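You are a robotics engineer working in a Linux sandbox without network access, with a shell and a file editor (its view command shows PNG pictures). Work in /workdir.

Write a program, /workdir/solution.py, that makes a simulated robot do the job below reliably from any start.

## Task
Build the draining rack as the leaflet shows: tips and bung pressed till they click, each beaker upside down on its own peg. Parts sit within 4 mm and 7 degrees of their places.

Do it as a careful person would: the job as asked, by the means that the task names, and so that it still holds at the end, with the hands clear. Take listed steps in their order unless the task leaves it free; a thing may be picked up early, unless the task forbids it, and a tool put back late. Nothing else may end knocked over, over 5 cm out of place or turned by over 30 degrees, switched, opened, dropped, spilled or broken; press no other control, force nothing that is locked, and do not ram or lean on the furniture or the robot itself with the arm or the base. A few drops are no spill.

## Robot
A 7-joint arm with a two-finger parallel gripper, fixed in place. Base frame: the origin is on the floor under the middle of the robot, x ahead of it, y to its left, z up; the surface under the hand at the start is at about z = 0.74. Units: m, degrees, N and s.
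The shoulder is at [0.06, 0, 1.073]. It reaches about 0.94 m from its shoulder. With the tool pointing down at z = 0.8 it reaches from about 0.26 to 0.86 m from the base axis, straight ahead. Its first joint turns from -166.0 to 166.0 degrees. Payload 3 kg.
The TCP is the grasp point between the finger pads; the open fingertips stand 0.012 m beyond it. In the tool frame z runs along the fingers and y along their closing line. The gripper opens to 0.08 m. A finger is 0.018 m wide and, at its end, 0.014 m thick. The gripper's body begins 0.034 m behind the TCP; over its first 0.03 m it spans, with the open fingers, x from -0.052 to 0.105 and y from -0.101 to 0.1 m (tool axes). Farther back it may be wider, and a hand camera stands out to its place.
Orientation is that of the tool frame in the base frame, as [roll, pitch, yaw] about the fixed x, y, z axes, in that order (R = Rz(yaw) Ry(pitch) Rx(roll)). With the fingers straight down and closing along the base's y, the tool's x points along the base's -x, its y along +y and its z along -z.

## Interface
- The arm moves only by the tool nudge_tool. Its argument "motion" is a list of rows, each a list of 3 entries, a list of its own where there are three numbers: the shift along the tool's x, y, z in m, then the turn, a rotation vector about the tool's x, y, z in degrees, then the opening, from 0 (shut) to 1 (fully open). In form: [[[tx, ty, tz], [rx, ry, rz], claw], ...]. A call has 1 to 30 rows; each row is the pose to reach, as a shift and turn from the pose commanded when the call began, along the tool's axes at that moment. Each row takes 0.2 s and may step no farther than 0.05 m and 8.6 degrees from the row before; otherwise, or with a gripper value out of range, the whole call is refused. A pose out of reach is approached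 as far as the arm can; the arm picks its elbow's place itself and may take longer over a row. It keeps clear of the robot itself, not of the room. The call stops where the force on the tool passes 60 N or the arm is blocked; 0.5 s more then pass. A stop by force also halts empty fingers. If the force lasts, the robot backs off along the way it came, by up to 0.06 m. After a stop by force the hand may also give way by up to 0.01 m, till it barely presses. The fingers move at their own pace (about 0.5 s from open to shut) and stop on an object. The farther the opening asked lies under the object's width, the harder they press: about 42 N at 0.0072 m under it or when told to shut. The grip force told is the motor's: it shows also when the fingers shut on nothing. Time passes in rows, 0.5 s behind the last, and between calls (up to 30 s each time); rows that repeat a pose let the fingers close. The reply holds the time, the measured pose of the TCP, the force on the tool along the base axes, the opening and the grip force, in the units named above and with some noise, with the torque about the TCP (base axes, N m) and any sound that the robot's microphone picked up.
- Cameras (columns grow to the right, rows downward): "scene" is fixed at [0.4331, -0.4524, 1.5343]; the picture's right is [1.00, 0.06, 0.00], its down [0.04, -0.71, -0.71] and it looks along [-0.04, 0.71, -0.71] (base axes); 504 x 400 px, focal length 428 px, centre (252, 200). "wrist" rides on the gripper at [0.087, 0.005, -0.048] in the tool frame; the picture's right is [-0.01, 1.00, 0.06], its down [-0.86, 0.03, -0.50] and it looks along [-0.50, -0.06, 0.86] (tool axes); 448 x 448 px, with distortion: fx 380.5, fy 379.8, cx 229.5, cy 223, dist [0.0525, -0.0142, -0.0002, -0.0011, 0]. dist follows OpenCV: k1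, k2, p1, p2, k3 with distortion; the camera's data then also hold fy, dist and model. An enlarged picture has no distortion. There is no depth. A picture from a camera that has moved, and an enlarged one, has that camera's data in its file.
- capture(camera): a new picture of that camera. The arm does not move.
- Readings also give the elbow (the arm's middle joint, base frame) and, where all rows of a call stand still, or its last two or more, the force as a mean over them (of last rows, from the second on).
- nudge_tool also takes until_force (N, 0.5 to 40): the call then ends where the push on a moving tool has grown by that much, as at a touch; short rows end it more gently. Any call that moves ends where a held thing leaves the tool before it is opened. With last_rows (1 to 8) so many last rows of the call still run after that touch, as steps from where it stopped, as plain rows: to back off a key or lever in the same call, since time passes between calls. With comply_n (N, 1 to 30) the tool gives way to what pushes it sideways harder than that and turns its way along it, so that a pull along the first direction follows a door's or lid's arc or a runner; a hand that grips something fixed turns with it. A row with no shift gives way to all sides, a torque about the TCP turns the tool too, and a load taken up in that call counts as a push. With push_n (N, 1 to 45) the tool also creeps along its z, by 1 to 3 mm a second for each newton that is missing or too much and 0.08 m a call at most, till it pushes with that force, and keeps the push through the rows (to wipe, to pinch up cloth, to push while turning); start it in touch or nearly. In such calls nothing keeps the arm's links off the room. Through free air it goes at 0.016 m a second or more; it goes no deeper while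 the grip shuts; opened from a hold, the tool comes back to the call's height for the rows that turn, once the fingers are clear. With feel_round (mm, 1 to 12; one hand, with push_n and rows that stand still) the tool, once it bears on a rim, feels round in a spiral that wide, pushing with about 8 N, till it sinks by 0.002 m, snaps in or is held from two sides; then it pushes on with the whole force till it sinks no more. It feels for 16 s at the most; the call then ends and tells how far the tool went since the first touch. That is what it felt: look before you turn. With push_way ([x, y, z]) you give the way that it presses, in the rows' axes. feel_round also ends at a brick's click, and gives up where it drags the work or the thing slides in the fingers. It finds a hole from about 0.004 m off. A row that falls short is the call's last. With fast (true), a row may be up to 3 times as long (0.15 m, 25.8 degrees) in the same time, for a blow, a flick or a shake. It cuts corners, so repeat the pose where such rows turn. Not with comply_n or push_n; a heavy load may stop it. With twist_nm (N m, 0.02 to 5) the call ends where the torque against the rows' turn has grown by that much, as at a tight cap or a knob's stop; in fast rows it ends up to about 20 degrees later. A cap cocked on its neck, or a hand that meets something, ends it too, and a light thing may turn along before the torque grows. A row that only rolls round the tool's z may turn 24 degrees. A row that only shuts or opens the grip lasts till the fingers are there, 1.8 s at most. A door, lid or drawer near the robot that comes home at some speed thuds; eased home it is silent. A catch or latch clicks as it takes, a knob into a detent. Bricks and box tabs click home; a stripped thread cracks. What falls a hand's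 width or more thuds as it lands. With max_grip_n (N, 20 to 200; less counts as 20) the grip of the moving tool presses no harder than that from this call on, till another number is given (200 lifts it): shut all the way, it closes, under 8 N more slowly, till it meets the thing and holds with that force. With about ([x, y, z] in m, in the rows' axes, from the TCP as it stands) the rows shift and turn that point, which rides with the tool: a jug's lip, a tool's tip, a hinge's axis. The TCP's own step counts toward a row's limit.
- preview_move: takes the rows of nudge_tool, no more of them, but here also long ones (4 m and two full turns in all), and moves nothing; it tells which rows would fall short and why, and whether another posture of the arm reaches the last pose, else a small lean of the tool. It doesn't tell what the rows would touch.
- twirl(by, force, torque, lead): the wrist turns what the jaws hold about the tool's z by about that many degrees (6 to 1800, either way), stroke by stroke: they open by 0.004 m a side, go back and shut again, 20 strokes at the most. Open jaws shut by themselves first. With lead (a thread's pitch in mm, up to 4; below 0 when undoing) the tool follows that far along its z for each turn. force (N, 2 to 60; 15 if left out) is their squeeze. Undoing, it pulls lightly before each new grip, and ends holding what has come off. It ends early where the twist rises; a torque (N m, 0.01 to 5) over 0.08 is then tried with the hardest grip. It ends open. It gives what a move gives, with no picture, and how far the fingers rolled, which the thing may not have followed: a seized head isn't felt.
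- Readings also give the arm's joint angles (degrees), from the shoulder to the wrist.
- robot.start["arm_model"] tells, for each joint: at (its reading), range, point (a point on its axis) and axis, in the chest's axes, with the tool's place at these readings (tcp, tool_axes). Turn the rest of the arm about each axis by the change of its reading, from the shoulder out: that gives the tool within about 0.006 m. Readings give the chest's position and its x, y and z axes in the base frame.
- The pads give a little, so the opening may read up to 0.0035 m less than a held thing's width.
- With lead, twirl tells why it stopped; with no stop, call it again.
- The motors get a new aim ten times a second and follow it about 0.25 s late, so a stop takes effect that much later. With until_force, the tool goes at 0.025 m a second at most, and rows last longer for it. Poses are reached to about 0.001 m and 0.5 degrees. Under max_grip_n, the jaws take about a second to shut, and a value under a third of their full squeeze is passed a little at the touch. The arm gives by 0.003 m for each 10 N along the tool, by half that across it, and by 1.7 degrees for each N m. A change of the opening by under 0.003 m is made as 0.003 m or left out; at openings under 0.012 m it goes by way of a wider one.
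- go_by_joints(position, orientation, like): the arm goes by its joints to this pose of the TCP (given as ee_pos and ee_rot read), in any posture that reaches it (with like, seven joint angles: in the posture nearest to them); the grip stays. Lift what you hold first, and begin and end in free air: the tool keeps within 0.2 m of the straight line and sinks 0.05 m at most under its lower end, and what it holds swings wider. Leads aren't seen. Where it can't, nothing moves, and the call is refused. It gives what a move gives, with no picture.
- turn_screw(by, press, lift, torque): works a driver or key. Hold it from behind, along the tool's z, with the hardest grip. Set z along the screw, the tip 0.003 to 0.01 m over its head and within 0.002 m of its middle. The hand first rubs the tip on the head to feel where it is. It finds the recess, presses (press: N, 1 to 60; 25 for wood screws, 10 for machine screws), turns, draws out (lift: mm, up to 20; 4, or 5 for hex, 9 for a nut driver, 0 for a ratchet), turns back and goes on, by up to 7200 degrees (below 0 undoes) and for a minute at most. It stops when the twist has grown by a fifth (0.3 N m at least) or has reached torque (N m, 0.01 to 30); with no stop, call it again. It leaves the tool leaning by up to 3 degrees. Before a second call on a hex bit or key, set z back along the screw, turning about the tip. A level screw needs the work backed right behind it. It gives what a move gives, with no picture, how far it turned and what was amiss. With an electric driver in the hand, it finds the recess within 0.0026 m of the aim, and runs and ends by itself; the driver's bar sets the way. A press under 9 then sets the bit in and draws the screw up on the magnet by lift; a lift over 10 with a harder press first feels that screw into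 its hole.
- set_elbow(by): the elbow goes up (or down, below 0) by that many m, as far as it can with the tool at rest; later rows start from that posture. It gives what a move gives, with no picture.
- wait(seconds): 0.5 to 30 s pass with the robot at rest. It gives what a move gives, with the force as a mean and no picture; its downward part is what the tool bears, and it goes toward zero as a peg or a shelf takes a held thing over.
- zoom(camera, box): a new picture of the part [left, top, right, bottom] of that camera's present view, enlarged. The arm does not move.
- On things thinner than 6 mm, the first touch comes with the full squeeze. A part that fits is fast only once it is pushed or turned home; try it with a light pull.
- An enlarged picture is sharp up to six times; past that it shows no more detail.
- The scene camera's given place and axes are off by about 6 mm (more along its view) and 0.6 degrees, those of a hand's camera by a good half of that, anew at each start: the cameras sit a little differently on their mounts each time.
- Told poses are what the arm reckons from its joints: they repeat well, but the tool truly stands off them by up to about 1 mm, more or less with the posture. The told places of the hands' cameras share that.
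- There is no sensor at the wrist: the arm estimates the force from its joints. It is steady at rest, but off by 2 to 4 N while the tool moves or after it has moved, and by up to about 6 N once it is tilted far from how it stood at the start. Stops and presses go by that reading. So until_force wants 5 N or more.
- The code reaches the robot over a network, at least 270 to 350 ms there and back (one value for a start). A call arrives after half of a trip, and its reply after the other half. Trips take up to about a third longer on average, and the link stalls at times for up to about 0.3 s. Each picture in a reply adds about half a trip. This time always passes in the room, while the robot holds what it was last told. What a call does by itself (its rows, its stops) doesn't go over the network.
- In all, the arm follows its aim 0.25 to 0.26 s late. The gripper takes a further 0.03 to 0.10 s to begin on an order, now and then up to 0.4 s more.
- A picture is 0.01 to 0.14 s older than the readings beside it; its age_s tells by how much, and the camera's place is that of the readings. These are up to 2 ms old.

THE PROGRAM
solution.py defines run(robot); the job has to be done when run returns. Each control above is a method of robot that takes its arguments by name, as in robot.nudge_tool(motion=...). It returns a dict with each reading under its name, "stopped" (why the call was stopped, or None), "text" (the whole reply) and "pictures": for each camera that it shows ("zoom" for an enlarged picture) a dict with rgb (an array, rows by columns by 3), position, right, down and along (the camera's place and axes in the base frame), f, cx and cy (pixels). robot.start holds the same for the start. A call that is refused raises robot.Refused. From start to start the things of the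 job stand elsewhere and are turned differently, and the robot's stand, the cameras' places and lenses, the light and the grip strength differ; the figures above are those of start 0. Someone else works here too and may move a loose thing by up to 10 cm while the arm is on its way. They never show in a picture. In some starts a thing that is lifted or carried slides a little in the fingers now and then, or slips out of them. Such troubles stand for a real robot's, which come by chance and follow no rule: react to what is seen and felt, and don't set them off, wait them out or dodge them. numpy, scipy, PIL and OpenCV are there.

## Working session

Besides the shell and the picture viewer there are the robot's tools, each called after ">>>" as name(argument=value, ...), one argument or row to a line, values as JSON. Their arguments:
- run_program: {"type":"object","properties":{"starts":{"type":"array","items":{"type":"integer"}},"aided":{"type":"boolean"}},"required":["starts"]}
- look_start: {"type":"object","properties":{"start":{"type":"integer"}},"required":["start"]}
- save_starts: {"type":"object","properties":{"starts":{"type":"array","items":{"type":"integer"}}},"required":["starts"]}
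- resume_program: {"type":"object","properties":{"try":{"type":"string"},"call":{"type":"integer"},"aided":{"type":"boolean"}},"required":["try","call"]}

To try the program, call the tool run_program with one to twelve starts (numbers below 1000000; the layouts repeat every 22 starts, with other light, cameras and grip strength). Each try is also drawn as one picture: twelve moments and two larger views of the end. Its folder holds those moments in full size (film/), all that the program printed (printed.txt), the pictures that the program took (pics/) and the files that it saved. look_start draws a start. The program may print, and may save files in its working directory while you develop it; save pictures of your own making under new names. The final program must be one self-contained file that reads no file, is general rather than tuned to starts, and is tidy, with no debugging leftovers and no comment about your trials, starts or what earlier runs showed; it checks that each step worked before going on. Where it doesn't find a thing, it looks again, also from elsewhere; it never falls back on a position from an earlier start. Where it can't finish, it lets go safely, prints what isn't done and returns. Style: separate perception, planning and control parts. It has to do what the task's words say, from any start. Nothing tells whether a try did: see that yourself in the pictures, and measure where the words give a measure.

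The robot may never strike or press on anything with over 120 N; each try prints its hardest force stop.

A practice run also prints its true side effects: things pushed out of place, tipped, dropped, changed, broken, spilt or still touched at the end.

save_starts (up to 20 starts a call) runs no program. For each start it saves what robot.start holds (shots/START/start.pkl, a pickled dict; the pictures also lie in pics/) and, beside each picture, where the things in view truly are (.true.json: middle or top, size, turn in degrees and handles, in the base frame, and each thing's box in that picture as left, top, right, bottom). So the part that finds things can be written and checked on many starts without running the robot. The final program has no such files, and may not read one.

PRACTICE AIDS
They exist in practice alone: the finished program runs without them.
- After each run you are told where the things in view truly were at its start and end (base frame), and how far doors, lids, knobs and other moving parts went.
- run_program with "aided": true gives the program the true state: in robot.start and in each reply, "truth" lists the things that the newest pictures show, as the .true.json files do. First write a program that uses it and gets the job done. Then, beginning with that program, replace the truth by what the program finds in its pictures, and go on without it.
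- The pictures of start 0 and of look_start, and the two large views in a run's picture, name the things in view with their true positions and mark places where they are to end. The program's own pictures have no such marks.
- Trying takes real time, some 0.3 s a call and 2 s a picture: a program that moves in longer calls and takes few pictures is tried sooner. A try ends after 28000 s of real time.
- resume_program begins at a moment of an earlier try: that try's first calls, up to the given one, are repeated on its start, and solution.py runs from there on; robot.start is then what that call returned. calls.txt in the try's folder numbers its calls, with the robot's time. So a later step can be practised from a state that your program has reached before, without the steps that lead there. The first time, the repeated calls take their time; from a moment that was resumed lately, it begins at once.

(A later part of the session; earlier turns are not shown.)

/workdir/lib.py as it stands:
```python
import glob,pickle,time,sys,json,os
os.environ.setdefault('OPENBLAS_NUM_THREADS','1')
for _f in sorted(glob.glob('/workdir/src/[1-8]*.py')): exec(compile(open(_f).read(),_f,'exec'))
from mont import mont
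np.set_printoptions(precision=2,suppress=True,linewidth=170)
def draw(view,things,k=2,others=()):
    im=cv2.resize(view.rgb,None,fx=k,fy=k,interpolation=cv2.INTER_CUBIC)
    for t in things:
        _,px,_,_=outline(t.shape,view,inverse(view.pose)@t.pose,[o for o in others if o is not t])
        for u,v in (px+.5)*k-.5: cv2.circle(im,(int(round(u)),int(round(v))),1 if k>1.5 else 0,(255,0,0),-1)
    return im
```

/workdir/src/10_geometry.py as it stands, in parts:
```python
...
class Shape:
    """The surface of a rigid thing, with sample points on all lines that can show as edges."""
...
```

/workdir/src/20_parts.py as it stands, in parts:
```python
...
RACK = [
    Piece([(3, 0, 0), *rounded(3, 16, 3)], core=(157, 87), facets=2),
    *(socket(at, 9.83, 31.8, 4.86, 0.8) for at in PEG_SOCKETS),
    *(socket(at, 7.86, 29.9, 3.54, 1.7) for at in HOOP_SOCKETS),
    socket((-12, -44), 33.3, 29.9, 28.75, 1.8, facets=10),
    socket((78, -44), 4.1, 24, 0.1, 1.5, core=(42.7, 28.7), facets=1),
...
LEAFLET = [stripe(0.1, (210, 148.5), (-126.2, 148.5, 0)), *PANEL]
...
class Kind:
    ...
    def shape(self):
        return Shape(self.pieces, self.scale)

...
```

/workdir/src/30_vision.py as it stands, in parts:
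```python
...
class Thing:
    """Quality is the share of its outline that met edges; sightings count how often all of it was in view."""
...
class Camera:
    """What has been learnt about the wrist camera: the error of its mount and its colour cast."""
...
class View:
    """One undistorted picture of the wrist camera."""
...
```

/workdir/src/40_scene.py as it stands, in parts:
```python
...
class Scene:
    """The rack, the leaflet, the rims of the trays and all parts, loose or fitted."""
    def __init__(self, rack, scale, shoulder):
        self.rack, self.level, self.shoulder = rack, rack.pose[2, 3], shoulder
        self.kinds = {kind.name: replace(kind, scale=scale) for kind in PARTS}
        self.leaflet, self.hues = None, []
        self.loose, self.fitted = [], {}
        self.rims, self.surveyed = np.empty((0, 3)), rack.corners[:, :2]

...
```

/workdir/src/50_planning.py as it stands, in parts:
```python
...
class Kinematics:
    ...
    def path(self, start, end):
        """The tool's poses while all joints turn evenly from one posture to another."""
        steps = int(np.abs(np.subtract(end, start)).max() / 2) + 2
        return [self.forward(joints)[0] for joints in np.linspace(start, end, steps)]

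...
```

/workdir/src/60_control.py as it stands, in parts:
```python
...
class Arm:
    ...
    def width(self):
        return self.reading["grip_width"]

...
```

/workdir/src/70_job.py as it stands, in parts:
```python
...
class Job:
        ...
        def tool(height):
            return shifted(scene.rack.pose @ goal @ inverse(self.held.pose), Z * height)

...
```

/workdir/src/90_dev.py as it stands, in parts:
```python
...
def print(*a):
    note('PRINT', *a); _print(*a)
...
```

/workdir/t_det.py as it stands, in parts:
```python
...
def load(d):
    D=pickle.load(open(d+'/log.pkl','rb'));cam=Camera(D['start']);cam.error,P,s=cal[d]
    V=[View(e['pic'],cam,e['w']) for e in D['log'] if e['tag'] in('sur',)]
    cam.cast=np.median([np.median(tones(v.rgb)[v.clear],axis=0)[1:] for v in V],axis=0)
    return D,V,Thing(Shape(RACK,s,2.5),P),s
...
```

View /workdir/runs/009_start0/film.png

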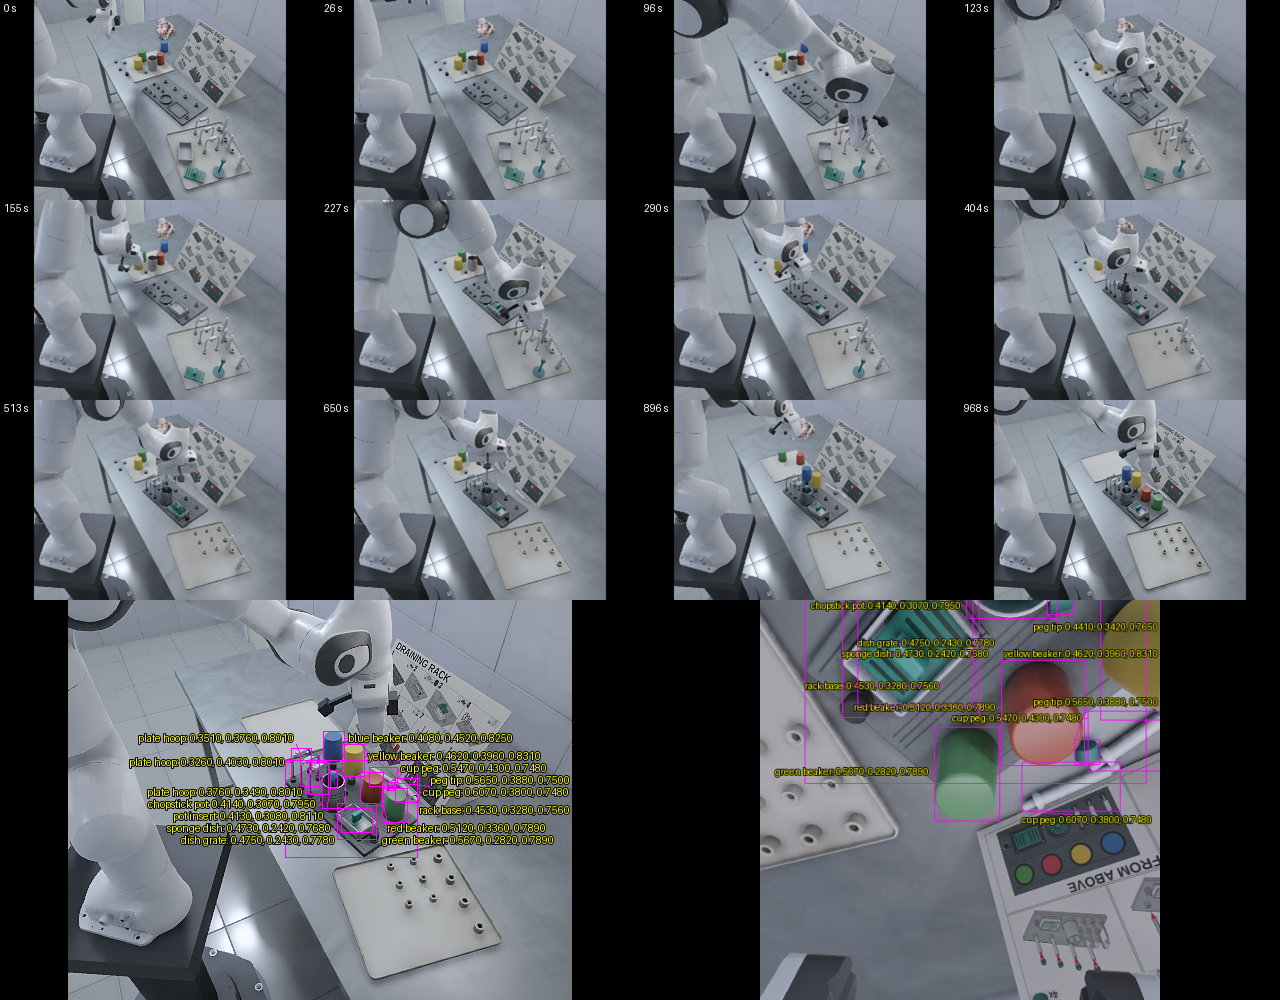

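```bash
cd /workdir; sed -n '/TAKE/,$p' runs/009_start9/dev.txt | cut -c1-330 | head -90
```

```text
 41 TAKE dish [568.   76.6 754.3] cost 2.0 pitch 0 w 58 real 78
 42   > go_by 0  t94 [589.8  19.5 910.6] F [ 1.7 -0.2  0.6] w80.0 g0 j3 -0
 44   > nudge 12  t98 [557.7  66.3 811.8] F [0.8 0.6 1.7] w67.1 g0 j3 -9 joints allow a turn about the tool's z of: [200.0, -210.0]
 45 update dish True 2 [-0.   0.2 -0.6] [-0.2 -0.   0.1] q 0.72 z 3.7 tilt 0.3
 46   > nudge 4  t101 [557.9  66.5 786.4] F [ 1.1 -0.6  3.2] w67.1 g0 j3 -8 joints allow a turn about the tool's z of: [200.0, -220.0]
 47   > nudge 6 {'until_force': 8} t103 [557.6  66.5 767. ] F [1.7 0.1 1.9] w67.1 g0 j3 -7 joints allow a turn about the tool's z of: [200.0, -220.0]
 48 update dish True 3 [-0.   0.  -0.1] [ 0.1 -0.   0. ] q 0.68 z 3.7 tilt 0.2
 49   > nudge 2 {'max_grip_n': 25} t104 [557.6  66.7 767.2] F [1.5 0.1 1.8] w56.9 g27 j3 -7 mean force: [1.6, 0.24, 1.89] joints allow a turn about the tool's z of: [200.0, -220.0]
 50 hand dish w 56.9 [-0.1  0.3  0.4] [ 0.1  0.  -0.4] q 0.65 s 0.46
 51   > nudge 5  t107 [557.   66.6 796.9] F [ 1.1  0.8 -0.7] w56.9 g27 j3 -8 joints allow a turn about the tool's z of: [200.0, -220.0]
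 52 hand dish w 56.9 [-0.1  0.4  0.4] [-0.   0.1 -0.4] q 0.60 s 0.46
 53   > nudge 17  t112 [439.8 270.  803.1] F [ 0.4 -0.4  2.8] w56.9 g27 j3 -6 joints allow a turn about the tool's z of: [90.0, -330.0]
 54 hand dish w 56.9 [-0.2  0.3  0.4] [-0.  -0.  -0.2] q 0.60 s 0.46
 54 rack [ 1.  -0.   0.1] [ 0.   0.  -0.3] q 0.85 s 0.26
 55   > nudge 2  t113 [439.7 269.3 792.4] F [ 0.  -0.7  1.8] w56.9 g27 j3 -6 joints allow a turn about the tool's z of: [90.0, -330.0]
 56   > nudge 6 {'until_force': 7} t115 [440.6 269.5 779.5] F [ 0.  -2.2  2.7] w56.9 g26 j3 -5 joints allow a turn about the tool's z of: [90.0, -330.0] stopped in row 6: the force on the tool changed by as much as was asked; the commanded pose now lies on the row's line, as far along as the tool got
 56 touch [ 0.4 -0.3 -0.4] [0.2 0.1 0.3]
 57 hand dish w 56.9 [-0.2  0.1  0.3] [ 0.1 -0.3 -0. ] q 0.63 s 0.46
 58   > nudge 2  t117 [440.  269.7 779.7] F [ 0.  -0.9  1.6] w67.1 g0 j3 -5 mean force: [0.09, -1.69, 2.12] joints allow a turn about the tool's z of: [90.0, -330.0]
 59   > nudge 6  t119 [439.4 269.9 828.3] F [ 0.  -0.3 -0.6] w67.1 g0 j3 -7 joints allow a turn about the tool's z of: [90.0, -330.0]
 61   > nudge 11  t122 [457.  239.6 932.5] F [-0.4  0.8  0.3] w67.1 g0 j3 -7 joints allow a turn about the tool's z of: [30.0, -300.0]
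 62 update dish True 2 [0.1 0.2 0. ] [-0.5  0.3  0.1] q 0.70 z 15.7 tilt 0.5
 62 SEATED dish 0 True q 0.70 [ 0.3  0.3 -0.5] tilt 0.5
 62 TAKE bung [101.9 545.8 754. ] cost 6.1 pitch 0 w 22 real 118
 63   > nudge 15  t128 [ 41.6 557.6 908.1] F [ 2.3 -0.1  1.4] w67.1 g0 j3 17 joints allow a turn about the tool's z of: [20.0, -340.0]
 65   > nudge 12  t131 [102.1 545.9 811.4] F [-0.2 -1.3  2.5] w30.8 g0 j3 23 joints allow a turn about the tool's z of: [120.0, -270.0]
 66 update bung True 2 [-0.3 -0.3  0.2] [-0.7 -0.1 -0.1] q 0.69 z 4.6 tilt 0.8
 67   > nudge 4  t134 [102.1 546.2 786.6] F [-0.7 -1.8  1.7] w30.8 g0 j3 21 joints allow a turn about the tool's z of: [130.0, -270.0]
 68   > nudge 7 {'until_force': 8} t136 [101.5 546.4 765.5] F [-0.2 -0.5  1.6] w30.8 g0 j3 20 joints allow a turn about the tool's z of: [130.0, -270.0]
 69 update bung True 3 [ 0.1 -0.1 -0.1] [-0.5  0.3 -0.4] q 0.67 z 4.4 tilt 1.4
 70   > nudge 2 {'max_grip_n': 200} t138 [101.5 546.4 765.6] F [-0.4 -0.7  1.8] w20.7 g28 j3 20 mean force: [-0.34, -0.7, 1.77] joints allow a turn about the tool's z of: [130.0, -270.0]
 71 hand bung w 20.7 [0.4 0.2 0.2] [-0.1 -0.2  0. ] q 0.66 s 0.54
 72   > nudge 5  t140 [101.6 545.9 795.6] F [ 0.3 -0.5 -0.6] w20.7 g27 j3 22 joints allow a turn about the tool's z of: [130.0, -270.0]
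 73 hand bung w 20.7 [-0.2  0.2  0.4] [-0.2 -0.6  0.1] q 0.81 s 0.54
 74   > nudge 16  t145 [504.3 218.3 799.9] F [-0.2 -1.   2.4] w20.7 g26 j3 -2 joints allow a turn about the tool's z of: [110.0, -310.0]
 75 hand bung w 20.7 [0.4 0.1 0.1] [ 0.1 -0.2 -0. ] q 0.78 s 0.54
 75 rack [-1.1  0.3 -0.1] [0.  0.  0.3] q 0.71 s 0.17
 76   > nudge 2  t146 [503.1 218.8 791.1] F [ 0.1 -0.2  2.5] w20.7 g27 j3 -2 joints allow a turn about the tool's z of: [110.0, -310.0]
 77   > nudge 6 {'until_force': 7} t148 [502.6 218.8 785.7] F [ 1.  -1.8  1.4] w20.7 g26 j3 -2 joints allow a turn about the tool's z of: [110.0, -310.0] stopped in row 4: the force on the tool changed by as much as was asked; the commanded pose now lies on the row's line, as far along as the tool got
 77 touch [-0.1  0.6  5.6] [-0.1  0.2 -0.4]
 78   > nudge 10 {'push_n': 45, 'feel_round': 4} t156 [503.8 216.4 779. ] F [-1.  -3.1  2.1] w20.7 g27 j3 -1 mean force: [-0.54, -2.34, 11.61] joints allow a turn about the tool's z of: [110.0, -310.0] the tool went since the first touch: [0.0008, -0.0017, -0.0012] heard: snap stopped in row 10: it sank and bears again, or is he
 78 pushed [ 1.1 -1.8 -1.1] [ 0.8  0.5 -0.4]
 79 hand bung w 20.7 [-0.6 -0.   0.4] [ 0.2 -0.3  0. ] q 0.44 s 0.53
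 80   > nudge 2  t158 [504.9 217.3 778.7] F [ 0.5 -1.7  1.9] w30.4 g0 j3 -1 mean force: [-0.09, -2.04, 1.69] joints allow a turn about the tool's z of: [110.0, -310.0]
 81   > nudge 6  t160 [504.7 217.  829.8] F [ 2.1 -2.3 -0.3] w30.4 g0 j3 -2 joints allow a turn about the tool's z of: [100.0, -310.0]
 83   > nudge 14  t165 [466.7 169.5 923.8] F [ 1.3 -0.9 -0.5] w30.4 g0 j3 5 joints allow a turn about the tool's z of: [160.0, -170.0]
 84 update bung True 2 [-0.5  0.3  0.2] [-0.2  0.8  0.1] q 0.67 z 18.0 tilt 1.4
 84 SEATED bung 0 True q 0.67 [ 1.  -0.6 -0.9] tilt 1.4
 84 TAKE grate [646.7  19.2 759.4] cost 2.1 pitch 10 w 12 real 155
 85   > nudge 17  t170 [706.    9.8 916.1] F [ 0.8 -0.3  1.1] w30.4 g0 j3 7 joints allow a turn about the tool's z of: [330.0, -60.0]
 87   > nudge 13  t174 [646.2  19.1 823.6] F [ 0.4 -0.4  1. ] w20.7 g0 j3 -1 joints allow a turn about the tool's z of: [260.0, -140.0]
 88 update grate True 2 [-0.1  0.2  0.8] [ 0.6  0.  -0.1] q 0.79 z 4.0 tilt 0.3
 89   > nudge 4  t176 [646.   18.7 799.1] F [-0.4  0.3  2.3] w20.7 g0 j3 -0 joints allow a turn about the tool's z of: [260.0, -140.0]
 90   > nudge 7 {'until_force': 8} t178 [645.8  19.2 779. ] F [ 0.1 -1.1  3.2] w20.7 g0 j3 0 joints allow a turn about the tool's z of: [260.0, -140.0]
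 91 update grate True 3 [-0.   0.  -0.1] [0.  0.1 0. ] q 0.79 z 3.9 tilt 0.2
 92   > nudge 2 {'max_grip_n': 200} t180 [645.7  19.3 779. ] F [ 0.  -1.   3.2] w11.7 g27 j3 0 mean force: [0.03, -0.98, 3.19] joints allow a turn about the tool's z of: [260.0, -140.0]
 93 hand grate w 11.7 [-0.1  0.4  0.4] [-0.4  0.1 -0.1] q 0.81 s 0.87
 94   > nudge 5  t182 [645.8  18.9 809. ] F [ 1.3 -0.3 -0.8] w11.7 g27 j3 -1 joints allow a turn about the tool's z of: [260.0, -140.0]
 95 hand grate w 11.7 [-0.2  0.4  0.4] [-0.4  0.5 -0. ] q 0.81 s 0.87
 96   > nudge 22  t188 [450.1 261.  830.6] F [ 1.4 -0.9  3.4] w11.7 g26 j3 17 joints allow a turn about the tool's z of: [350.0, -50.0]
 97 hand grate w 11.7 [-0.1  0.4  0.4] [ 0.  -0.4  0.2] q 0.79 s 0.87
 97 rack [ 0.4 -1.4 -0. ] [ 0. -0. -0.] q 0.82 s 0.27
 98   > nudge 2  t190 [450.8 259.1 819.5] F [ 1.  -0.7  3.2] w11.7 g27 j3 16 joints allow a turn about the tool's z of: [350.0, -50.0]
 99   > nudge 9 {'until_force': 7} t192 [451.6 259.4 795.3] F [-0.1 -0.8  2.2] w11.7 g26 j3 15 joints allow a turn about the tool's z of: [350.0, -50.0] stopped in row 9: the force on the tool changed by as much as was asked; the commanded pose now lies on the row's line, as far along as the tool got
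 99 touch [ 0.6 -0.   0.8] [ 0.1  0.1 -0.3]
100 hand grate w 11.7 [0.6 0.3 0.4] [-0.1 -1.7 -0.2] q 0.51 s 0.88
101   > nudge 2  t194 [451.  259.5 795.3] F [ 0.3 -0.5  2.9] w20.7 g0 j3 15 mean force: [0.16, -0.64, 2.7] joints allow a turn about the tool's z of: [350.0, -50.0]
102   > nudge 6  t196 [451.3 259.2 844.5] F [-0.4 -0.4 -0.7] w20.7 g0 j3 18 joints allow a turn about the tool's z of: [320.0, -50.0]
104   > nudge 2  t198 [450.5 259.5 874.7] F [ 0.5 -1.4 -1. ] w20.7 g0 j3 20 joints allow a turn about the tool's z of: [310.0, -20.0]
105   > go_by 0  t202 [429.4 257.4 943. ] F [ 1.7 -2.2  0. ] w20.7 g0 j3 6
106 update grate True 2 [0.1 0.1 0.2] [-0.1 -0.3 -0. ] q 0.70 z 20.4 tilt 0.2
106 SEATED grate 0 True q 0.70 [0.4 0.4 1. ] tilt 0.2
106 TAKE hoop [580.3 194.5 788.1] cost 1.1 pitch 0 w 12 real 187
107   > nudge 28  t209 [540.1 240.3 945.1] F [ 0.3 -1.1  0.4] w20.7 g0 j3 -4 joints allow a turn about the tool's z of: [50.0, -280.0]
109   > nudge 14  t213 [577.1 195.8 880.6] F [ 0.1 -0.2  3.3] w20.7 g0 j3 4 joints allow a turn about the tool's z of: [190.0, -210.0]
110 update hoop True 2 [-0.7 -0.5  1. ] [-0.7  0.2  0.4] q 0.53 z 3.9 tilt 5.0
111   > nudge 4  t215 [576.8 195.9 856.8] F [ 0.6 -1.5  2.6] w20.7 g0 j3 4 joints allow a turn about the tool's z of: [190.0, -210.0]
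112   > nudge 8 {'until_force': 8} t218 [576.6 195.9 830.4] F [ 0.  -2.   2.2] w20.7 g0 j3 3 joints allow a turn about the tool's z of: [190.0, -220.0]
113 update hoop True 3 [ 0.  -0.2 -0. ] [-0.1 -0.  -0. ] q 0.56 z 3.9 tilt 5.1
114   > nudge 2 {'max_grip_n': 200} t220 [576.6 195.8 830.6] F [ 0.1 -1.8  2.1] w12.5 g27 j3 3 mean force: [0.14, -1.91, 2.35] joints allow a turn about the tool's z of: [190.0, -220.0]
115 hand hoop w 12.5 [-0.8 -0.3 -0.1] [ 0.1 -0.8  0.5] q 0.68 s 0.50
116   > nudge 5  t222 [576.8 195.8 860.5] F [-0.4 -0.5  0.7] w12.5 g27 j3 4 joints allow a turn about the tool's z of: [190.0, -210.0]
117 hand hoop w 12.5 [-0.5  0.3  0. ] [ 0.  -0.5 -0.5] q 0.77 s 0.50
118   > nudge 11  t226 [334.  355.5 872.6] F [ 1.  -0.9  1.2] w12.5 g27 j3 19 joints allow a turn about the tool's z of: [110.0, -250.0]
119 hand hoop w 12.5 [-1.  -0.2  0.6] [ 0.  -0.4  0.6] q 0.71 s 0.49
119 rack [ 0.1  0.4 -0. ] [-0.  -0.  -0.1] q 0.67 s 0.65
120   > nudge 2  t227 [334.8 355.6 861.4] F [ 0.3 -0.4  2.4] w12.5 g26 j3 19 joints allow a turn about the tool's z of: [110.0, -250.0]
121   > nudge 7 {'until_force': 7} t229 [335.6 356.3 852.7] F [-0.7  0.6  2. ] w12.5 g27 j3 18 joints allow a turn about the tool's z of: [120.0, -250.0] stopped in row 5: the force on the tool changed by as much as was asked; the commanded pose now lies on the row's line, as far along as the tool got
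121 touch [0.8 0.5 9.7] [-0.1 -0.1  0.2]
122   > nudge 10 {'push_n': 12, 'feel_round': 4} t241 [337.6 358.8 844.7] F [ 0.3 -0.7  1.6] w12.5 g27 j3 18 mean force: [-0.09, -2.17, 8.74] joints allow a turn about the tool's z of: [120.0, -250.0] the tool went since the first touch: [0.0021, 0.0026, -0.0081] stopped in row 10: it sank and bears again, or is held from two si
```

```bash
cd /workdir && cat > lg.sh <<'E'
#!/bin/bash
# lg.sh DIR FROM TO
awk -v a=$2 -v b=$3 '$1>=a && $1<=b' runs/$1/dev.txt | sed -E 's/joints allow a turn about the tool.s z of: \[[^]]*\]//; s/the force on the tool changed by as much as was asked; the commanded pose now lies on the row.s line, as far along as the tool got/TOUCH/; s/mean force:/mf/; s/the tool went since the first touch/went/; s/ +/ /g; s/\[ /[/g'
E
chmod +x lg.sh; ./lg.sh 009_start9 120 500 | grep -E "touch|pushed|SEATED|push_n|TAKE|rack|PRINT" | cut -c1-330; grep -h -o "stopped in row.*" runs/009_start*/dev.txt | sed -E 's/row [0-9]+/row/' | sort | uniq -c
```

```text
121 touch [0.8 0.5 9.7] [-0.1 -0.1 0.2]
122 > nudge 10 {'push_n': 12, 'feel_round': 4} t241 [337.6 358.8 844.7] F [0.3 -0.7 1.6] w12.5 g27 j3 18 mf [-0.09, -2.17, 8.74] went: [0.0021, 0.0026, -0.0081] stopped in row 10: it sank and bears again, or is held from two sides; the commanded pose is now the measured one
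122 pushed [2.8 3. 1.7] [0.3 -0.5 -0.3]
129 SEATED hoop 0 True q 0.51 [0.3 6. 2.2] tilt 1.6
129 TAKE hoop [623.1 165.3 788.8] cost 2.1 pitch 0 w 12 real 240
142 rack [-0.2 0. 0.1] [0. -0. 0.] q 0.65 s 0.53
144 touch [0.8 0.3 1.3] [-0.3 -0. -0.1]
151 SEATED hoop 1 True q 0.49 [1.1 1.6 1.2] tilt 1.4
151 TAKE hoop [665.6 136.4 788.4] cost 1.2 pitch 0 w 12 real 272
164 rack [-0. -0.1 0. ] [0. -0. -0.1] q 0.61 s 0.38
166 touch [-0.2 0.1 10.1] [0.1 -0.1 0.2]
167 > nudge 10 {'push_n': 12, 'feel_round': 4} t326 [277.3 403.1 850.1] F [0.1 -1.2 2.4] w11.7 g27 j3 -2 mf [0.46, -1.65, 9.24] went: [0.0017, -0.0019, -0.0085] stopped in row 10: it sank and bears again, or is held from two sides; the commanded pose is now the measured one
167 pushed [1.2 -1.8 1.5] [0.9 0.5 1.3]
173 SEATED hoop 2 True q 0.53 [-0.1 1.8 1.5] tilt 1.9
173 TAKE pot [217.1 702.6 781.1] cost 0.8 pitch 10 w 57 real 321
187 rack [0.4 0.2 0.1] [0. -0. 0.1] q 0.60 s 0.37
189 touch [0.4 0.5 0.1] [0. 0.1 -0.2]
196 SEATED pot 0 True q 0.68 [0.4 0. 0.6] tilt 0.3
196 TAKE insert [724.3 83.3 793.5] cost 0.8 pitch 0 w 16 real 350
209 rack [0.3 -0.2 0. ] [0. -0. 0.] q 0.53 s 0.64
211 touch [-0.2 -0.1 0.6] [0.1 0.1 -0.1]
217 SEATED insert 0 True q 0.50 [-0.4 -0.5 1.2] tilt 0.2
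217 TAKE peg [638.5 260.2 793.5] cost 0.0 pitch 0 w 14 real 380
230 rack [-0.6 0.1 0. ] [0. -0. -0.1] q 0.81 s 0.30
232 touch [0.3 -0.2 0.2] [-0. 0.2 0. ]
239 SEATED peg 0 True q 0.59 [0. -0.4 0.4] tilt 0.4
239 TAKE peg [684.6 206. 792.3] cost 0.2 pitch 0 w 14 real 407
252 rack [0. -0.4 -0.1] [-0. -0. 0.] q 0.76 s 0.43
254 touch [0.6 0.2 9.1] [-0.1 0.1 -0. ]
255 > nudge 10 {'push_n': 12, 'feel_round': 4} t469 [417.6 408.4 841. ] F [0.6 -1.1 4.1] w13.3 g27 j3 16 mf [-0.18, -1.61, 7.39] went: [0.0001, -0.0001, -0.0074] stopped in row 10: it sank and bears again, or is held from two sides; the commanded pose is now the measured one
255 pushed [0.3 0.3 0.5] [-0.1 -0. -0. ]
262 SEATED peg 1 True q 0.64 [-0.4 -0. 0.8] tilt 0.3
262 TAKE peg [718.6 195.9 792. ] cost 0.2 pitch 0 w 14 real 440
275 rack [0.1 0.1 -0. ] [0. -0. -0.] q 0.78 s 0.50
277 touch [-0. 0.1 8.7] [-0. 0.1 -0. ]
278 > nudge 10 {'push_n': 12, 'feel_round': 4} t506 [479.2 357.8 840.7] F [-1.2 -1. 3.6] w13.3 g27 j3 19 mf [-0.11, -1.66, 8.57] went: [-0.0004, 0.0005, -0.0067] stopped in row 10: it sank and bears again, or is held from two sides; the commanded pose is now the measured one
278 pushed [-0.1 0.8 0.7] [-0.3 -0.2 -0.1]
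285 SEATED peg 2 True q 0.58 [-0.1 0.1 0.6] tilt 0.4
285 TAKE peg [798.9 134.8 792.6] cost 0.1 pitch 0 w 14 real 473
298 rack [0. 0.4 0. ] [0. -0. -0.] q 0.68 s 0.39
300 touch [0.4 0.2 0.4] [-0.3 -0.1 0. ]
307 SEATED peg 3 True q 0.61 [-0. -0.2 0.3] tilt 0.2
307 TAKE tip [97.6 489.1 744.3] cost 1.1 pitch 0 w 21 real 502
320 rack [-0.3 -0.1 -0. ] [-0. -0. 0.] q 0.80 s 0.29
322 touch [0.6 0. 8.5] [-0.2 0.1 -0. ]
323 > nudge 10 {'push_n': 45, 'feel_round': 4} t592 [355.6 460.8 869.5] F [0.8 -2.2 10.6] w19.5 g27 j3 23 mf [0.79, -0.48, 8.82] went: [-0.0001, 0.0005, -0.0008]
323 pushed [0.6 0.6 7. ] [0.1 -0.1 1.1]
330 SEATED tip 0 True q 0.76 [-0.3 1.1 9. ] tilt 1.9
330 TAKE tip [9.9 540.6 744.7] cost 1.0 pitch 0 w 21 real 573
343 rack [0.1 0. 0.1] [0. -0. 0.] q 0.76 s 0.39
345 touch [-0.2 -0.5 8.5] [0. -0.1 -0.1]
346 > nudge 10 {'push_n': 45, 'feel_round': 4} t647 [416.5 408.9 869.7] F [0.8 -1. 8.8] w19.5 g27 j3 5 mf [0.42, -0.28, 9.0] went: [-0.0007, 0.0004, -0.0009]
346 pushed [-0.6 0.6 6.4] [0.2 -0.4 1.3]
352 SEATED tip 1 True q 0.67 [0.1 0.8 8.8] tilt 12.5
352 TAKE tip [173.4 573.6 748.5] cost 6.3 pitch 0 w 21 real 647
366 rack [0.3 -0.2 -0. ] [-0. 0. -0.] q 0.73 s 0.44
368 touch [1.1 0.6 8.5] [-0. -0.1 0.2]
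369 > nudge 10 {'push_n': 45, 'feel_round': 4} t700 [480.6 359.4 870.7] F [-0.6 -2.8 8.5] w19.9 g27 j3 24 mf [0.33, -0.61, 9.06] went: [0.0002, 0.0014, -0.0008] heard: thud
369 pushed [1.1 1.9 7.1] [0.2 -0.3 0.5]
376 SEATED tip 2 True q 0.77 [-3.7 0.1 9.1] tilt 4.7
376 TAKE tip [269.4 508.6 748.6] cost 6.9 pitch 10 w 21 real 720
390 rack [-0.8 0.3 -0.1] [0. 0. 0.1] q 0.72 s 0.45
392 touch [0.5 0.1 8.3] [0.1 0.1 -0. ]
393 > nudge 10 {'push_n': 45, 'feel_round': 4} t759 [541.6 305.6 875.9] F [-0.2 0.4 9.7] w19.5 g28 j3 -8 mf [0.14, -0.49, 8.97] went: [-0.0001, -0.0009, -0.001]
393 pushed [0.9 -0.7 6.8] [0.2 0. 0.3]
399 SEATED tip 3 True q 0.68 [1. 0.6 8.4] tilt 6.5
399 TAKE beaker [294.1 774.5 772.4] cost 1.5 pitch 10 w 52 real 815
412 rack [0.4 0. 0. ] [0. -0. -0.] q 0.80 s 0.19
414 touch [0.5 0.4 9.7] [0.1 0. 0.2]
415 > nudge 10 {'push_n': 12, 'feel_round': 4} t815 [355. 461.5 862.5] F [0.7 -0.9 8.5] w50.3 g18 j3 20 mf [0.22, -0.74, 8.15] went: [-0.0002, 0.0008, -0.0007]
415 pushed [0. 1.5 8.6] [0.3 -0. 0.5]
422 SEATED beaker 0 True q 0.66 [-1.2 1.6 10.4] tilt 1.2
422 TAKE beaker [68.4 617.3 777. ] cost 0.7 pitch 0 w 52 real 888
435 rack [0.5 -0.5 -0. ] [-0. -0. -0.] q 0.70 s 0.41
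437 touch [0.8 0.6 -3.4] [-0.2 0.1 0.2]
444 SEATED beaker 1 True q 0.79 [0.3 0.3 -3.1] tilt 0.1
444 TAKE beaker [343.7 594.4 776.5] cost 0.8 pitch 0 w 52 real 920
458 rack [-0.1 0. -0. ] [-0. -0. 0.] q 0.69 s 0.49
460 touch [0.2 0.7 10.2] [0.2 0. 0.1]
461 > nudge 10 {'push_n': 12, 'feel_round': 4} t912 [479.5 358.2 862.4] F [0.3 -1.1 9.8] w50.3 g16 j3 -2 mf [0.53, -0.79, 8.59] went: [-0.0006, 0.0003, -0.0008]
461 pushed [-0. 0.8 8.5] [0.3 -0.2 1.3]
467 SEATED beaker 2 True q 0.71 [-7.5 0.3 10.4] tilt 7.7
467 TAKE beaker [167.8 643.4 777. ] cost 0.7 pitch 0 w 52 real 999
481 rack [-0.2 0.3 0. ] [-0. -0. -0.1] q 0.56 s 0.44
483 touch [-0.1 -0.5 -3.9] [-0.1 0.2 0. ]
489 SEATED beaker 3 True q 0.72 [-0. -0.8 -3.2] tilt 0.1
      8 stopped in row: it sank and bears again, or is held from two sides; the commanded pose is now the measured one
     33 stopped in row: the force on the tool changed by as much as was asked; the commanded pose now lies on the row's line, as far along as the tool got
```

```bash
cd /workdir && ./lg.sh 009_start0 40 500 | grep -E "touch|pushed|SEATED|push_n|PRINT|heard" | cut -c1-250; ls runs/009_start0/pics | tail -8; ls /tmp/*.png | head -50; ls runs/00[1-5]*/pics | grep zoom | head -30
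```

```text
 58 touch [0.6 0.1 -1. ] [-0.1 0. 0.1]
 64 SEATED dish 0 True q 0.63 [-0.4 0.7 -0.3] tilt 0.2
 79 touch [-0. -0.3 0.2] [-0.1 0. 0.2]
 85 SEATED bung 0 True q 0.78 [-0.2 0.2 -0.1] tilt 0.1
101 touch [1.1 1.3 0.5] [0.2 0.1 -0.3]
108 SEATED grate 0 True q 0.59 [-0.6 1.9 0.6] tilt 0.2
123 touch [0.2 -0.1 -0.4] [-0.2 0.1 -0.1]
130 SEATED hoop 0 True q 0.57 [0.3 0.2 -0.6] tilt 0.2
145 touch [-0.8 0.3 9. ] [0.1 0. -0.1]
146 > nudge 10 {'push_n': 12, 'feel_round': 4} t290 [347.8 386.8 847.5] F [3.5 0.9 7.6] w11.0 g43 j3 24 mf [-0.06, -0.28, 7.98] went: [0.0001, 0.0001, -0.0084]
146 pushed [0.2 0.9 -0.2] [0.2 -0.3 -0. ]
153 SEATED hoop 1 True q 0.55 [0.1 0.4 -0.4] tilt 0.4
168 touch [0.1 -0. 8.1] [-0.1 0.1 0.2]
169 > nudge 10 {'push_n': 12, 'feel_round': 4} t329 [323.2 413.2 841.3] F [1.1 -0.2 2.5] w12.0 g42 j3 -14 mf [-0.36, -2.07, 8.73] went: [-0.0001, -0.0001, -0.0074] stopped in row 10: it sank and bears again, or is held from two sides; the commanded p
169 pushed [0.4 -0. -0.2] [0.1 -0.3 0.2]
176 SEATED hoop 2 True q 0.63 [0.1 0.9 -0.3] tilt 0.4
191 touch [0.3 -0. -0.1] [0. 0.1 0.1]
198 SEATED pot 0 True q 0.68 [0.3 -0.1 -0.3] tilt 0.1
213 touch [0.2 0.3 0.7] [-0. 0.1 0.2]
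220 SEATED insert 0 True q 0.43 [-0.2 0.4 0.5] tilt 0.1
236 touch [-0.2 0.5 8.6] [-0.1 0.2 -0.2]
237 > nudge 10 {'push_n': 12, 'feel_round': 4} t457 [406.3 457.5 842. ] F [-2.6 2.7 7.2] w12.7 g42 j3 22 mf [-0.09, -0.86, 8.7] went: [0.0005, 0.0001, -0.0055]
237 pushed [0.5 1.2 2.9] [0.4 0.1 -0.9]
244 SEATED peg 0 True q 0.59 [2.3 -0.1 3.8] tilt 1.9
259 touch [0.1 0.3 10.7] [0. -0.2 0.1]
260 > nudge 10 {'push_n': 12, 'feel_round': 4} t513 [459. 396.6 845.1] F [-0.5 1. 5.8] w12.7 g42 j3 -1 mf [0.02, -1.05, 8.79] went: [-0.0015, -0.0008, -0.0045]
260 pushed [-1.2 -0.1 6.2] [0.3 -0.1 -0.4]
266 SEATED peg 1 True q 0.60 [6.8 -5.2 7. ] tilt 5.9
281 touch [1. 0.7 15.1] [0.1 -0.4 0.2]
282 > nudge 10 {'push_n': 12, 'feel_round': 4} t556 [514. 346.3 839. ] F [1.6 -1. 0. ] w13.0 g42 j3 11 mf [0.1, -1.04, 8.48] went: [0.0003, 0.005, -0.0151] stopped in row 10: it sank and bears again, or is held from two sides; the commanded pose is n
282 pushed [1. 5.8 0. ] [0.3 -0.4 0.2]
289 SEATED peg 2 False q 0.60 [-3.5 5.4 0. ] tilt 0.5
304 touch [0.4 0.8 14.8] [0.2 0.2 0.1]
305 > nudge 10 {'push_n': 12, 'feel_round': 4} t597 [569.3 287.8 839.2] F [-1.4 -1.4 3.1] w12.7 g42 j3 8 mf [-0.6, -0.86, 8.02] went: [0.0018, 0.0038, -0.015] stopped in row 10: it sank and bears again, or is held from two sides; the commanded pose i
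305 pushed [3.1 4.3 -0.3] [0.2 -0.1 -0.1]
311 SEATED peg 3 False q 0.64 [-1.2 5.5 -0.3] tilt 0.2
326 touch [-0.1 0.2 12.6] [-0.1 -0.2 -0.2]
327 > nudge 10 {'push_n': 45, 'feel_round': 4} t650 [408. 456.1 870.7] F [-1.3 -1.9 9.3] w18.5 g42 j3 9 mf [-0.1, -0.64, 8.81] went: [0.0002, 0.001, -0.0034]
327 pushed [0.9 2.3 9.1] [-0.1 0. 0.5]
329 > nudge 2 t652 [407.7 456. 870.6] F [-0.8 -1.3 1.2] w28.5 g0 j3 9 mf [-0.9, -1.25, 1.26] heard: thud
330 > nudge 6 t654 [407.2 455.4 915.8] F [0.8 -1.1 0.2] w28.5 g0 j3 10 heard: thud, thud, thud
333 SEATED tip 0 False q 0.79 [-1.1 2.2 9.1] tilt 0.1
348 > nudge 6 {'until_force': 7} t685 [460.5 396.5 869.5] F [0.5 -1.1 -3.3] w18.7 g42 j3 8 heard: snap stopped in row 4: TOUCH
348 touch [0.3 0.1 8.8] [0.2 -0.5 0.2]
349 > nudge 10 {'push_n': 45, 'feel_round': 4} t702 [462.5 398.3 864.5] F [1.4 0. 9.1] w18.7 g42 j3 8 mf [0.16, -0.43, 8.65] went: [0.0004, 0.0, -0.0036]
349 pushed [2.3 1.9 3.8] [0.2 -0.5 -1.1]
355 SEATED tip 1 True q 0.84 [-0.1 3. 3.6] tilt 3.3
371 touch [-0.2 -0.3 -4.5] [0.2 -0. 0.1]
378 SEATED tip 2 False q 0.72 [0. -0.3 -4.5] tilt 0.2
394 touch [0.3 -0.1 -5. ] [-0.1 -0.1 -0.2]
400 SEATED tip 3 False q 0.71 [0.3 0.2 -5. ] tilt 0.1
416 touch [0. 0.6 -2.6] [-0. -0. -0.1]
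422 SEATED beaker 0 True q 0.65 [4.1 -0.4 -2.5] tilt 4.6
437 touch [0.6 0.9 4.8] [0.1 -0.1 0.1]
438 > nudge 10 {'push_n': 12, 'feel_round': 4} t880 [460.9 397.5 853.5] F [0.2 -0.9 6.7] w48.5 g21 j3 -10 mf [-0.43, -0.46, 8.47] went: [-0.0001, 0.0005, -0.0032]
438 pushed [0.7 0.9 1.6] [0.4 -0.4 -0.5]
445 SEATED beaker 1 True q 0.71 [3.2 -0.3 1.6] tilt 5.4
461 touch [0.3 0. -4.8] [-0.2 -0.2 0.1]
467 SEATED beaker 2 False q 0.71 [0.4 0.2 -4.8] tilt 0.3
483 touch [-0. 0.3 -5.6] [-0.1 -0.2 0.2]
489 SEATED beaker 3 False q 0.71 [0. 0.2 -5.6] tilt 0.2
530_wrist.json
530_wrist.png
533_wrist.json
533_wrist.png
536_wrist.json
536_wrist.png
538_wrist.json
538_wrist.png
/tmp/m_0.png
/tmp/m_1.png
/tmp/m_10.png
/tmp/m_11.png
/tmp/m_12.png
/tmp/m_13.png
/tmp/m_14.png
/tmp/m_2.png
/tmp/m_3.png
/tmp/m_5.png
/tmp/m_6.png
/tmp/m_7.png
/tmp/m_8.png
/tmp/m_9.png
001_zoom.json
001_zoom.png
002_zoom.json
002_zoom.png
003_zoom.json
003_zoom.png
004_zoom.json
004_zoom.png
005_zoom.json
005_zoom.png
006_zoom.json
006_zoom.png
007_zoom.json
007_zoom.png
008_zoom.json
008_zoom.png
009_zoom.json
009_zoom.png
010_zoom.json
010_zoom.png
011_zoom.json
011_zoom.png
013_zoom.json
013_zoom.png
014_zoom.json
014_zoom.png
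015_zoom.json
015_zoom.png
016_zoom.json
016_zoom.png
```

```bash
cd /workdir && ./lg.sh 009_start0 266 290 | cut -c1-200; sed -n '275,300p' runs/009_start0/calls.txt | cut -c1-150; ls runs/009_start0/pics | grep png | tr '\n' ' ' | cut -c1-1500
```

```text
266 update peg True 2 [1.9 -8.8 0.8] [-6. -1.3 -0.1] q 0.60 z 23.4 tilt 5.9
266 SEATED peg 1 True q 0.60 [6.8 -5.2 7. ] tilt 5.9
266 TAKE peg [684.6 56.7 792.9] cost 0.2 pitch 0 w 13 real 510
267 > nudge 11 t526 [637.5 110.9 968.8] F [-0.2 0.7 1.5] w22.7 g0 j3 -27 
269 > nudge 13 t530 [684.4 56.3 889. ] F [0.8 0.3 0.8] w22.7 g0 j3 -11 
270 update peg True 2 [-0.6 0.4 0.2] [0.4 0.5 0. ] q 0.59 z 4.1 tilt 0.0
271 > nudge 4 t532 [684.7 57.3 862.6] F [0.7 -0.6 2. ] w22.7 g0 j3 -10 
272 > nudge 10 {'until_force': 8} t535 [684.5 56.9 826.1] F [0. -0.3 2.6] w22.7 g0 j3 -9 
273 update peg True 3 [0. -0.1 -0.1] [-0.1 0. -1.7] q 0.60 z 4.0 tilt 0.1
274 > nudge 2 {'max_grip_n': 200} t537 [684.6 57. 826.3] F [0.1 -0.2 2.7] w13.0 g42 j3 -9 mf [0.08, -0.3, 2.61] 
275 hand peg w 13.0 [-0.1 -0. 1.4] [0.5 0.4 -0.4] q 0.60 s 0.56
276 > nudge 5 t540 [684.2 57.1 856.5] F [0.4 0. -1.3] w13.0 g42 j3 -10 
277 hand peg w 13.0 [-0.7 0.1 1.5] [0.4 -0.4 0.3] q 0.66 s 0.56
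278 > nudge 14 t544 [512.7 340.6 870.8] F [0.7 -2.2 1.9] w13.0 g42 j3 11 
279 hand peg w 13.0 [0.8 0.3 -0.7] [0. -0.2 -0. ] q 0.68 s 0.55
279 rack [1.4 1.1 0. ] [-0. -0. -0.5] q 0.34 s 0.46
280 > nudge 3 t546 [513.7 340.9 858.2] F [-0.1 -0.6 3.6] w13.0 g42 j3 10 
281 > nudge 7 {'until_force': 7} t548 [514. 341.2 854.1] F [-0.3 0.1 2.7] w13.0 g42 j3 10 stopped in row 4: TOUCH
281 touch [1. 0.7 15.1] [0.1 -0.4 0.2]
282 > nudge 10 {'push_n': 12, 'feel_round': 4} t556 [514. 346.3 839. ] F [1.6 -1. 0. ] w13.0 g42 j3 11 mf [0.1, -1.04, 8.48] went: [0.0003, 0.005, -0.0151] stopped in row 10: it sank and bears again, 
282 pushed [1. 5.8 0. ] [0.3 -0.4 0.2]
283 hand peg w 13.0 [0.6 1.6 -0.6] [-0.6 -0.1 0.1] q 0.69 s 0.55
284 > nudge 2 t558 [514. 346.4 839. ] F [1.7 -0.7 -0.3] w22.0 g0 j3 11 mf [1.77, -0.91, -0.36] 
285 > nudge 7 t560 [513.4 345.9 905.7] F [0. -0.8 -0.4] w22.0 g0 j3 13 
287 > nudge 2 t562 [513.8 346.4 935.3] F [-0.5 -0.8 -0.9] w22.0 g0 j3 13 
288 > go_by 0 t566 [482.4 346.3 992.2] F [1.2 -0.7 -0.5] w22.0 g0 j3 0
289 unconfirmed peg [514.5 345.7 805.8] q 0.13 s 1.93
289 update peg False 2 [0. 0. 0.] [0. 0. 0.] q 0.60 z 16.7 tilt 0.5
289 SEATED peg 2 False q 0.60 [-3.5 5.4 0. ] tilt 0.5
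289 TAKE peg [709. -32. 792.9] cost 0.0 pitch 0 w 13 real 554
290 > nudge 11 t570 [662. 21.9 967.7] F [0. -0.3 1.3] w22.0 g0 j3 -19 
275 537.5 s capture
276 539.6 s nudge_tool
277 540.0 s capture
278 543.8 s nudge_tool
279 544.2 s capture
280 545.8 s nudge_tool
281 547.5 s nudge_tool
282 556.1 s nudge_tool
283 556.4 s capture
284 558.0 s nudge_tool
285 560.2 s nudge_tool
286 560.5 s capture
287 562.1 s nudge_tool
288 565.8 s go_by_joints
289 566.1 s capture
290 569.9 s nudge_tool
291 570.3 s capture
292 574.0 s nudge_tool
293 574.4 s capture
294 576.5 s nudge_tool
295 579.3 s nudge_tool
296 579.6 s capture
297 581.3 s nudge_tool
298 581.6 s capture
299 583.6 s nudge_tool
300 584.0 s capture
000_scene.png 000_wrist.png 003_wrist.png 006_wrist.png 008_wrist.png 010_wrist.png 013_wrist.png 015_wrist.png 018_wrist.png 020_wrist.png 023_wrist.png 025_wrist.png 027_wrist.png 030_wrist.png 032_wrist.png 035_wrist.png 037_wrist.png 040_wrist.png 042_wrist.png 045_wrist.png 047_wrist.png 050_wrist.png 053_wrist.png 057_wrist.png 061_wrist.png 063_wrist.png 066_wrist.png 070_wrist.png 073_wrist.png 077_wrist.png 080_wrist.png 082_wrist.png 085_wrist.png 088_wrist.png 090_wrist.png 093_wrist.png 095_wrist.png 099_wrist.png 102_wrist.png 104_wrist.png 107_wrist.png 111_wrist.png 114_wrist.png 116_wrist.png 118_wrist.png 121_wrist.png 124_wrist.png 127_wrist.png 131_wrist.png 133_wrist.png 135_wrist.png 139_wrist.png 141_wrist.png 143_wrist.png 145_wrist.png 149_wrist.png 152_wrist.png 155_wrist.png 157_wrist.png 160_wrist.png 163_wrist.png 165_wrist.png 167_wrist.png 170_wrist.png 175_wrist.png 178_wrist.png 181_wrist.png 183_wrist.png 186_wrist.png 189_wrist.png 191_wrist.png 193_wrist.png 195_wrist.png 200_wrist.png 203_wrist.png 206_wrist.png 209_wrist.png 211_wrist.png 214_wrist.png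 216_wrist.png 218_wrist.png 220_wrist.png 224_wrist.png 227_wrist.png 230_wrist.png 232_wrist.png 235_wrist.png 238_wrist.png 240_wrist.png 242_wrist.png 244_wrist.png 248_wrist.png 251_wrist.png 254_wrist.png 256_wrist.png 258_wrist.png 263_wrist.png 265_wrist.png 267_wrist.png 269_wrist.png 274_wrist.png 277_wrist.png 280_wrist.png 282_wrist.png 284_wrist.png 288_wrist.png 290_wrist.png 29
```

```bash
cd /workdir && cat runs/009_start0/pics/282_wrist.json | head -c 900; cat mont.py; cat >> lib.py <<'E'
from PIL import Image
class Run:
    def __init__(s,d):
        s.d=d if os.path.isdir(d) else '/workdir/runs/'+d
        D=pickle.load(open(s.d+'/dev.pkl','rb')); s.calls=D['calls']; s.states=D['states']; s.start=D['start']; s.D=D
        s.camera=Camera(s.start)
        if s.states:
            st=s.states[0]; s.camera.error=st['error']; s.camera.cast=st['cast']; s.camera.told=st['told']
        files=sorted((f for f in glob.glob(s.d+'/pics/*.png') if not os.path.basename(f).startswith('000')),key=lambda f:int(os.path.basename(f).split('_')[0]))
        s.shots=[i+1 for i,c in enumerate(s.calls) if c[0] in('capture','zoom')]
        if len(files)!=len(s.shots): print('pics',len(files),'shots',len(s.shots))
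        s.files=dict(zip(s.shots,files)); s.kin=Kinematics(s.start)
    def reading(s,n):
        while n>0 and 'ee_pos' not in s.calls[n-1][2]: n-=1
        return s.calls[n-1][2] if n else s.start
    def view(s,n):
        j=json.load(open(s.files[n][:-3]+'json')); j['rgb']=np.array(Image.open(s.files[n]).convert('RGB'))
        if 'f' not in j: j['f']=j['fx']
        v=View(j,s.camera,s.reading(n)['grip_width']); v.n=n; return v
    def scene(s,n):
        st=([t for t in s.states if t['n']<=n] or s.states[:1])[-1]
        sc=Scene(Thing(Shape(RACK,st['scale'],2.5),st['rack']),st['scale'],s.kin.shoulder)
        sc.leaflet=Thing(Shape(LEAFLET,spacing=3),st['leaflet']); sc.rims=st['rims']; sc.hues=st['hues']; sc.surveyed=st['surveyed']
        sc.loose=[Thing(sc.kinds[k].shape,p,sc.kinds[k],hue=h) for k,p,h in st['loose']]
        sc.fitted={k:Thing(sc.kinds[k[0]].shape,p,sc.kinds[k[0]],hue=h) for k,(p,h) in st['fitted'].items()}
        return sc
def save(path,ims,cols):
    h=max(i.shape[0] for i in ims); w=max(i.shape[1] for i in ims); rows=-(-len(ims)//cols)
    M=np.zeros((rows*h,cols*w,3),np.uint8)
    for k,i in enumerate(ims): M[k//cols*h:k//cols*h+i.shape[0],k%cols*w:k%cols*w+i.shape[1]]=i
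    Image.fromarray(M).save(path)
def label(im,t):
    im=np.ascontiguousarray(im); cv2.putText(im,str(t),(4,16),0,0.55,(255,255,0),2); return im
E
cat > show.py <<'E'
from lib import *
r=Run(sys.argv[1]); ns=[int(a) for a in sys.argv[3:]]
ns=[min(r.shots,key=lambda m:abs(m-n)) for n in ns]
save('/tmp/s.png',[label(r.view(n).rgb,n) for n in ns],int(sys.argv[2]))
E
python3 show.py 009_start0 3 234 238 257 261 279 283
```

```text
{"position": [0.6198, -0.0726, 1.0029], "right": [-0.9795, 0.1918, -0.0616], "down": [0.1127, 0.7752, 0.6216], "along": [0.167, 0.6019, -0.7809], "f": 380.5, "cx": 229.5, "cy": 223.0, "fy": 379.8, "dist": [0.0525, -0.0142, -0.0002, -0.0011, 0], "model": "radial", "age_s": 0.074}import sys
from PIL import Image
def mont(files,out,cols=4,scale=1):
    ims=[Image.open(f).convert('RGB') if isinstance(f,str) else (Image.fromarray(f)) for f in files]
    if scale!=1: ims=[i.resize((int(i.width*scale),int(i.height*scale)),Image.LANCZOS) for i in ims]
    w=max(i.width for i in ims);h=max(i.height for i in ims)
    cols=min(cols,len(ims))
    M=Image.new('RGB',(w*cols,h*((len(ims)+cols-1)//cols)))
    for k,i in enumerate(ims): M.paste(i,((k%cols)*w,(k//cols)*h))
    M.save(out)
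if __name__=='__main__':
    mont(sys.argv[4:],sys.argv[1],int(sys.argv[2]),float(sys.argv[3]))
```

View /tmp/s.png

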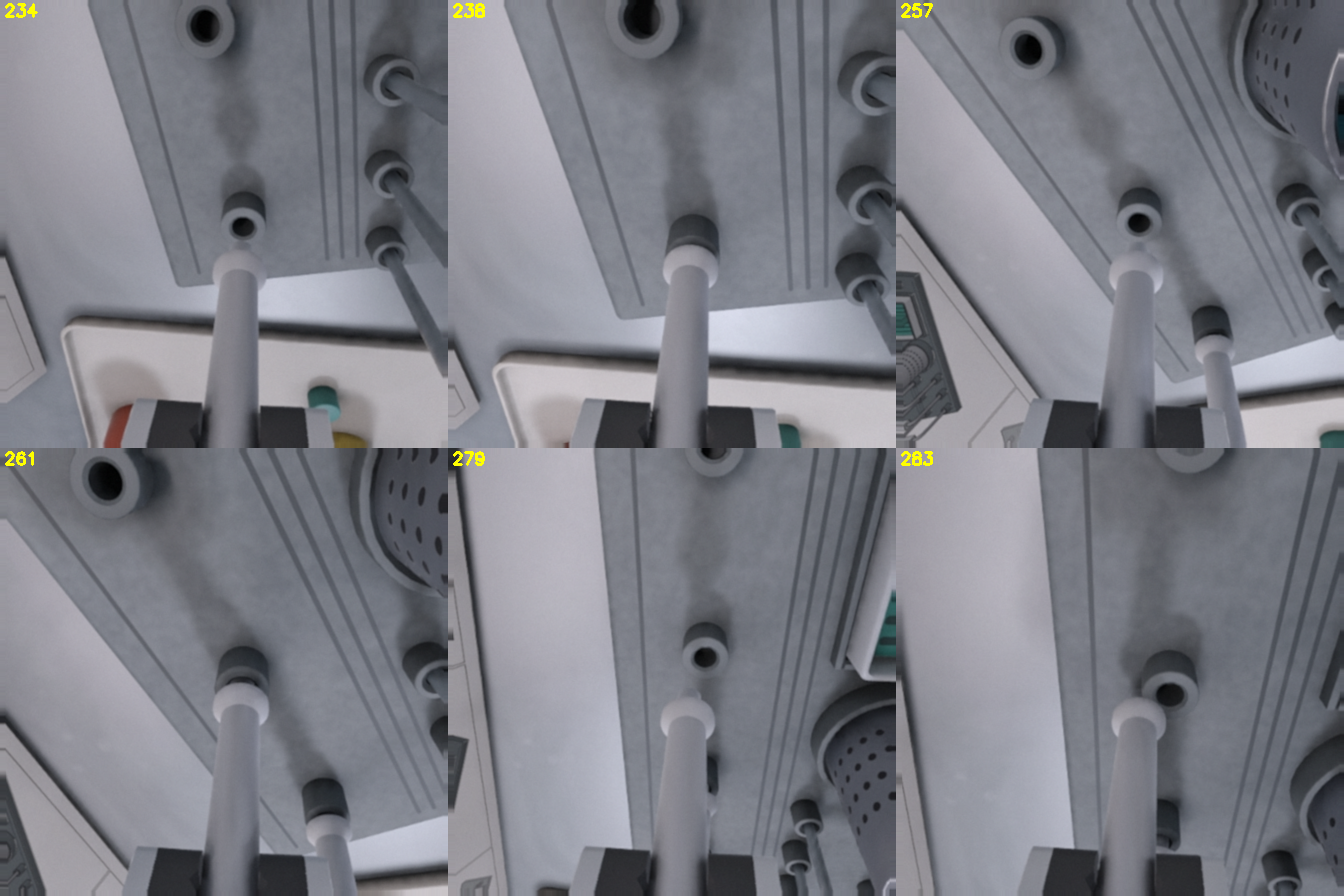

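```bash
cd /workdir && python3 show.py 009_start9 3 320 324 327 352 376 489
```

```text
(no output)
```

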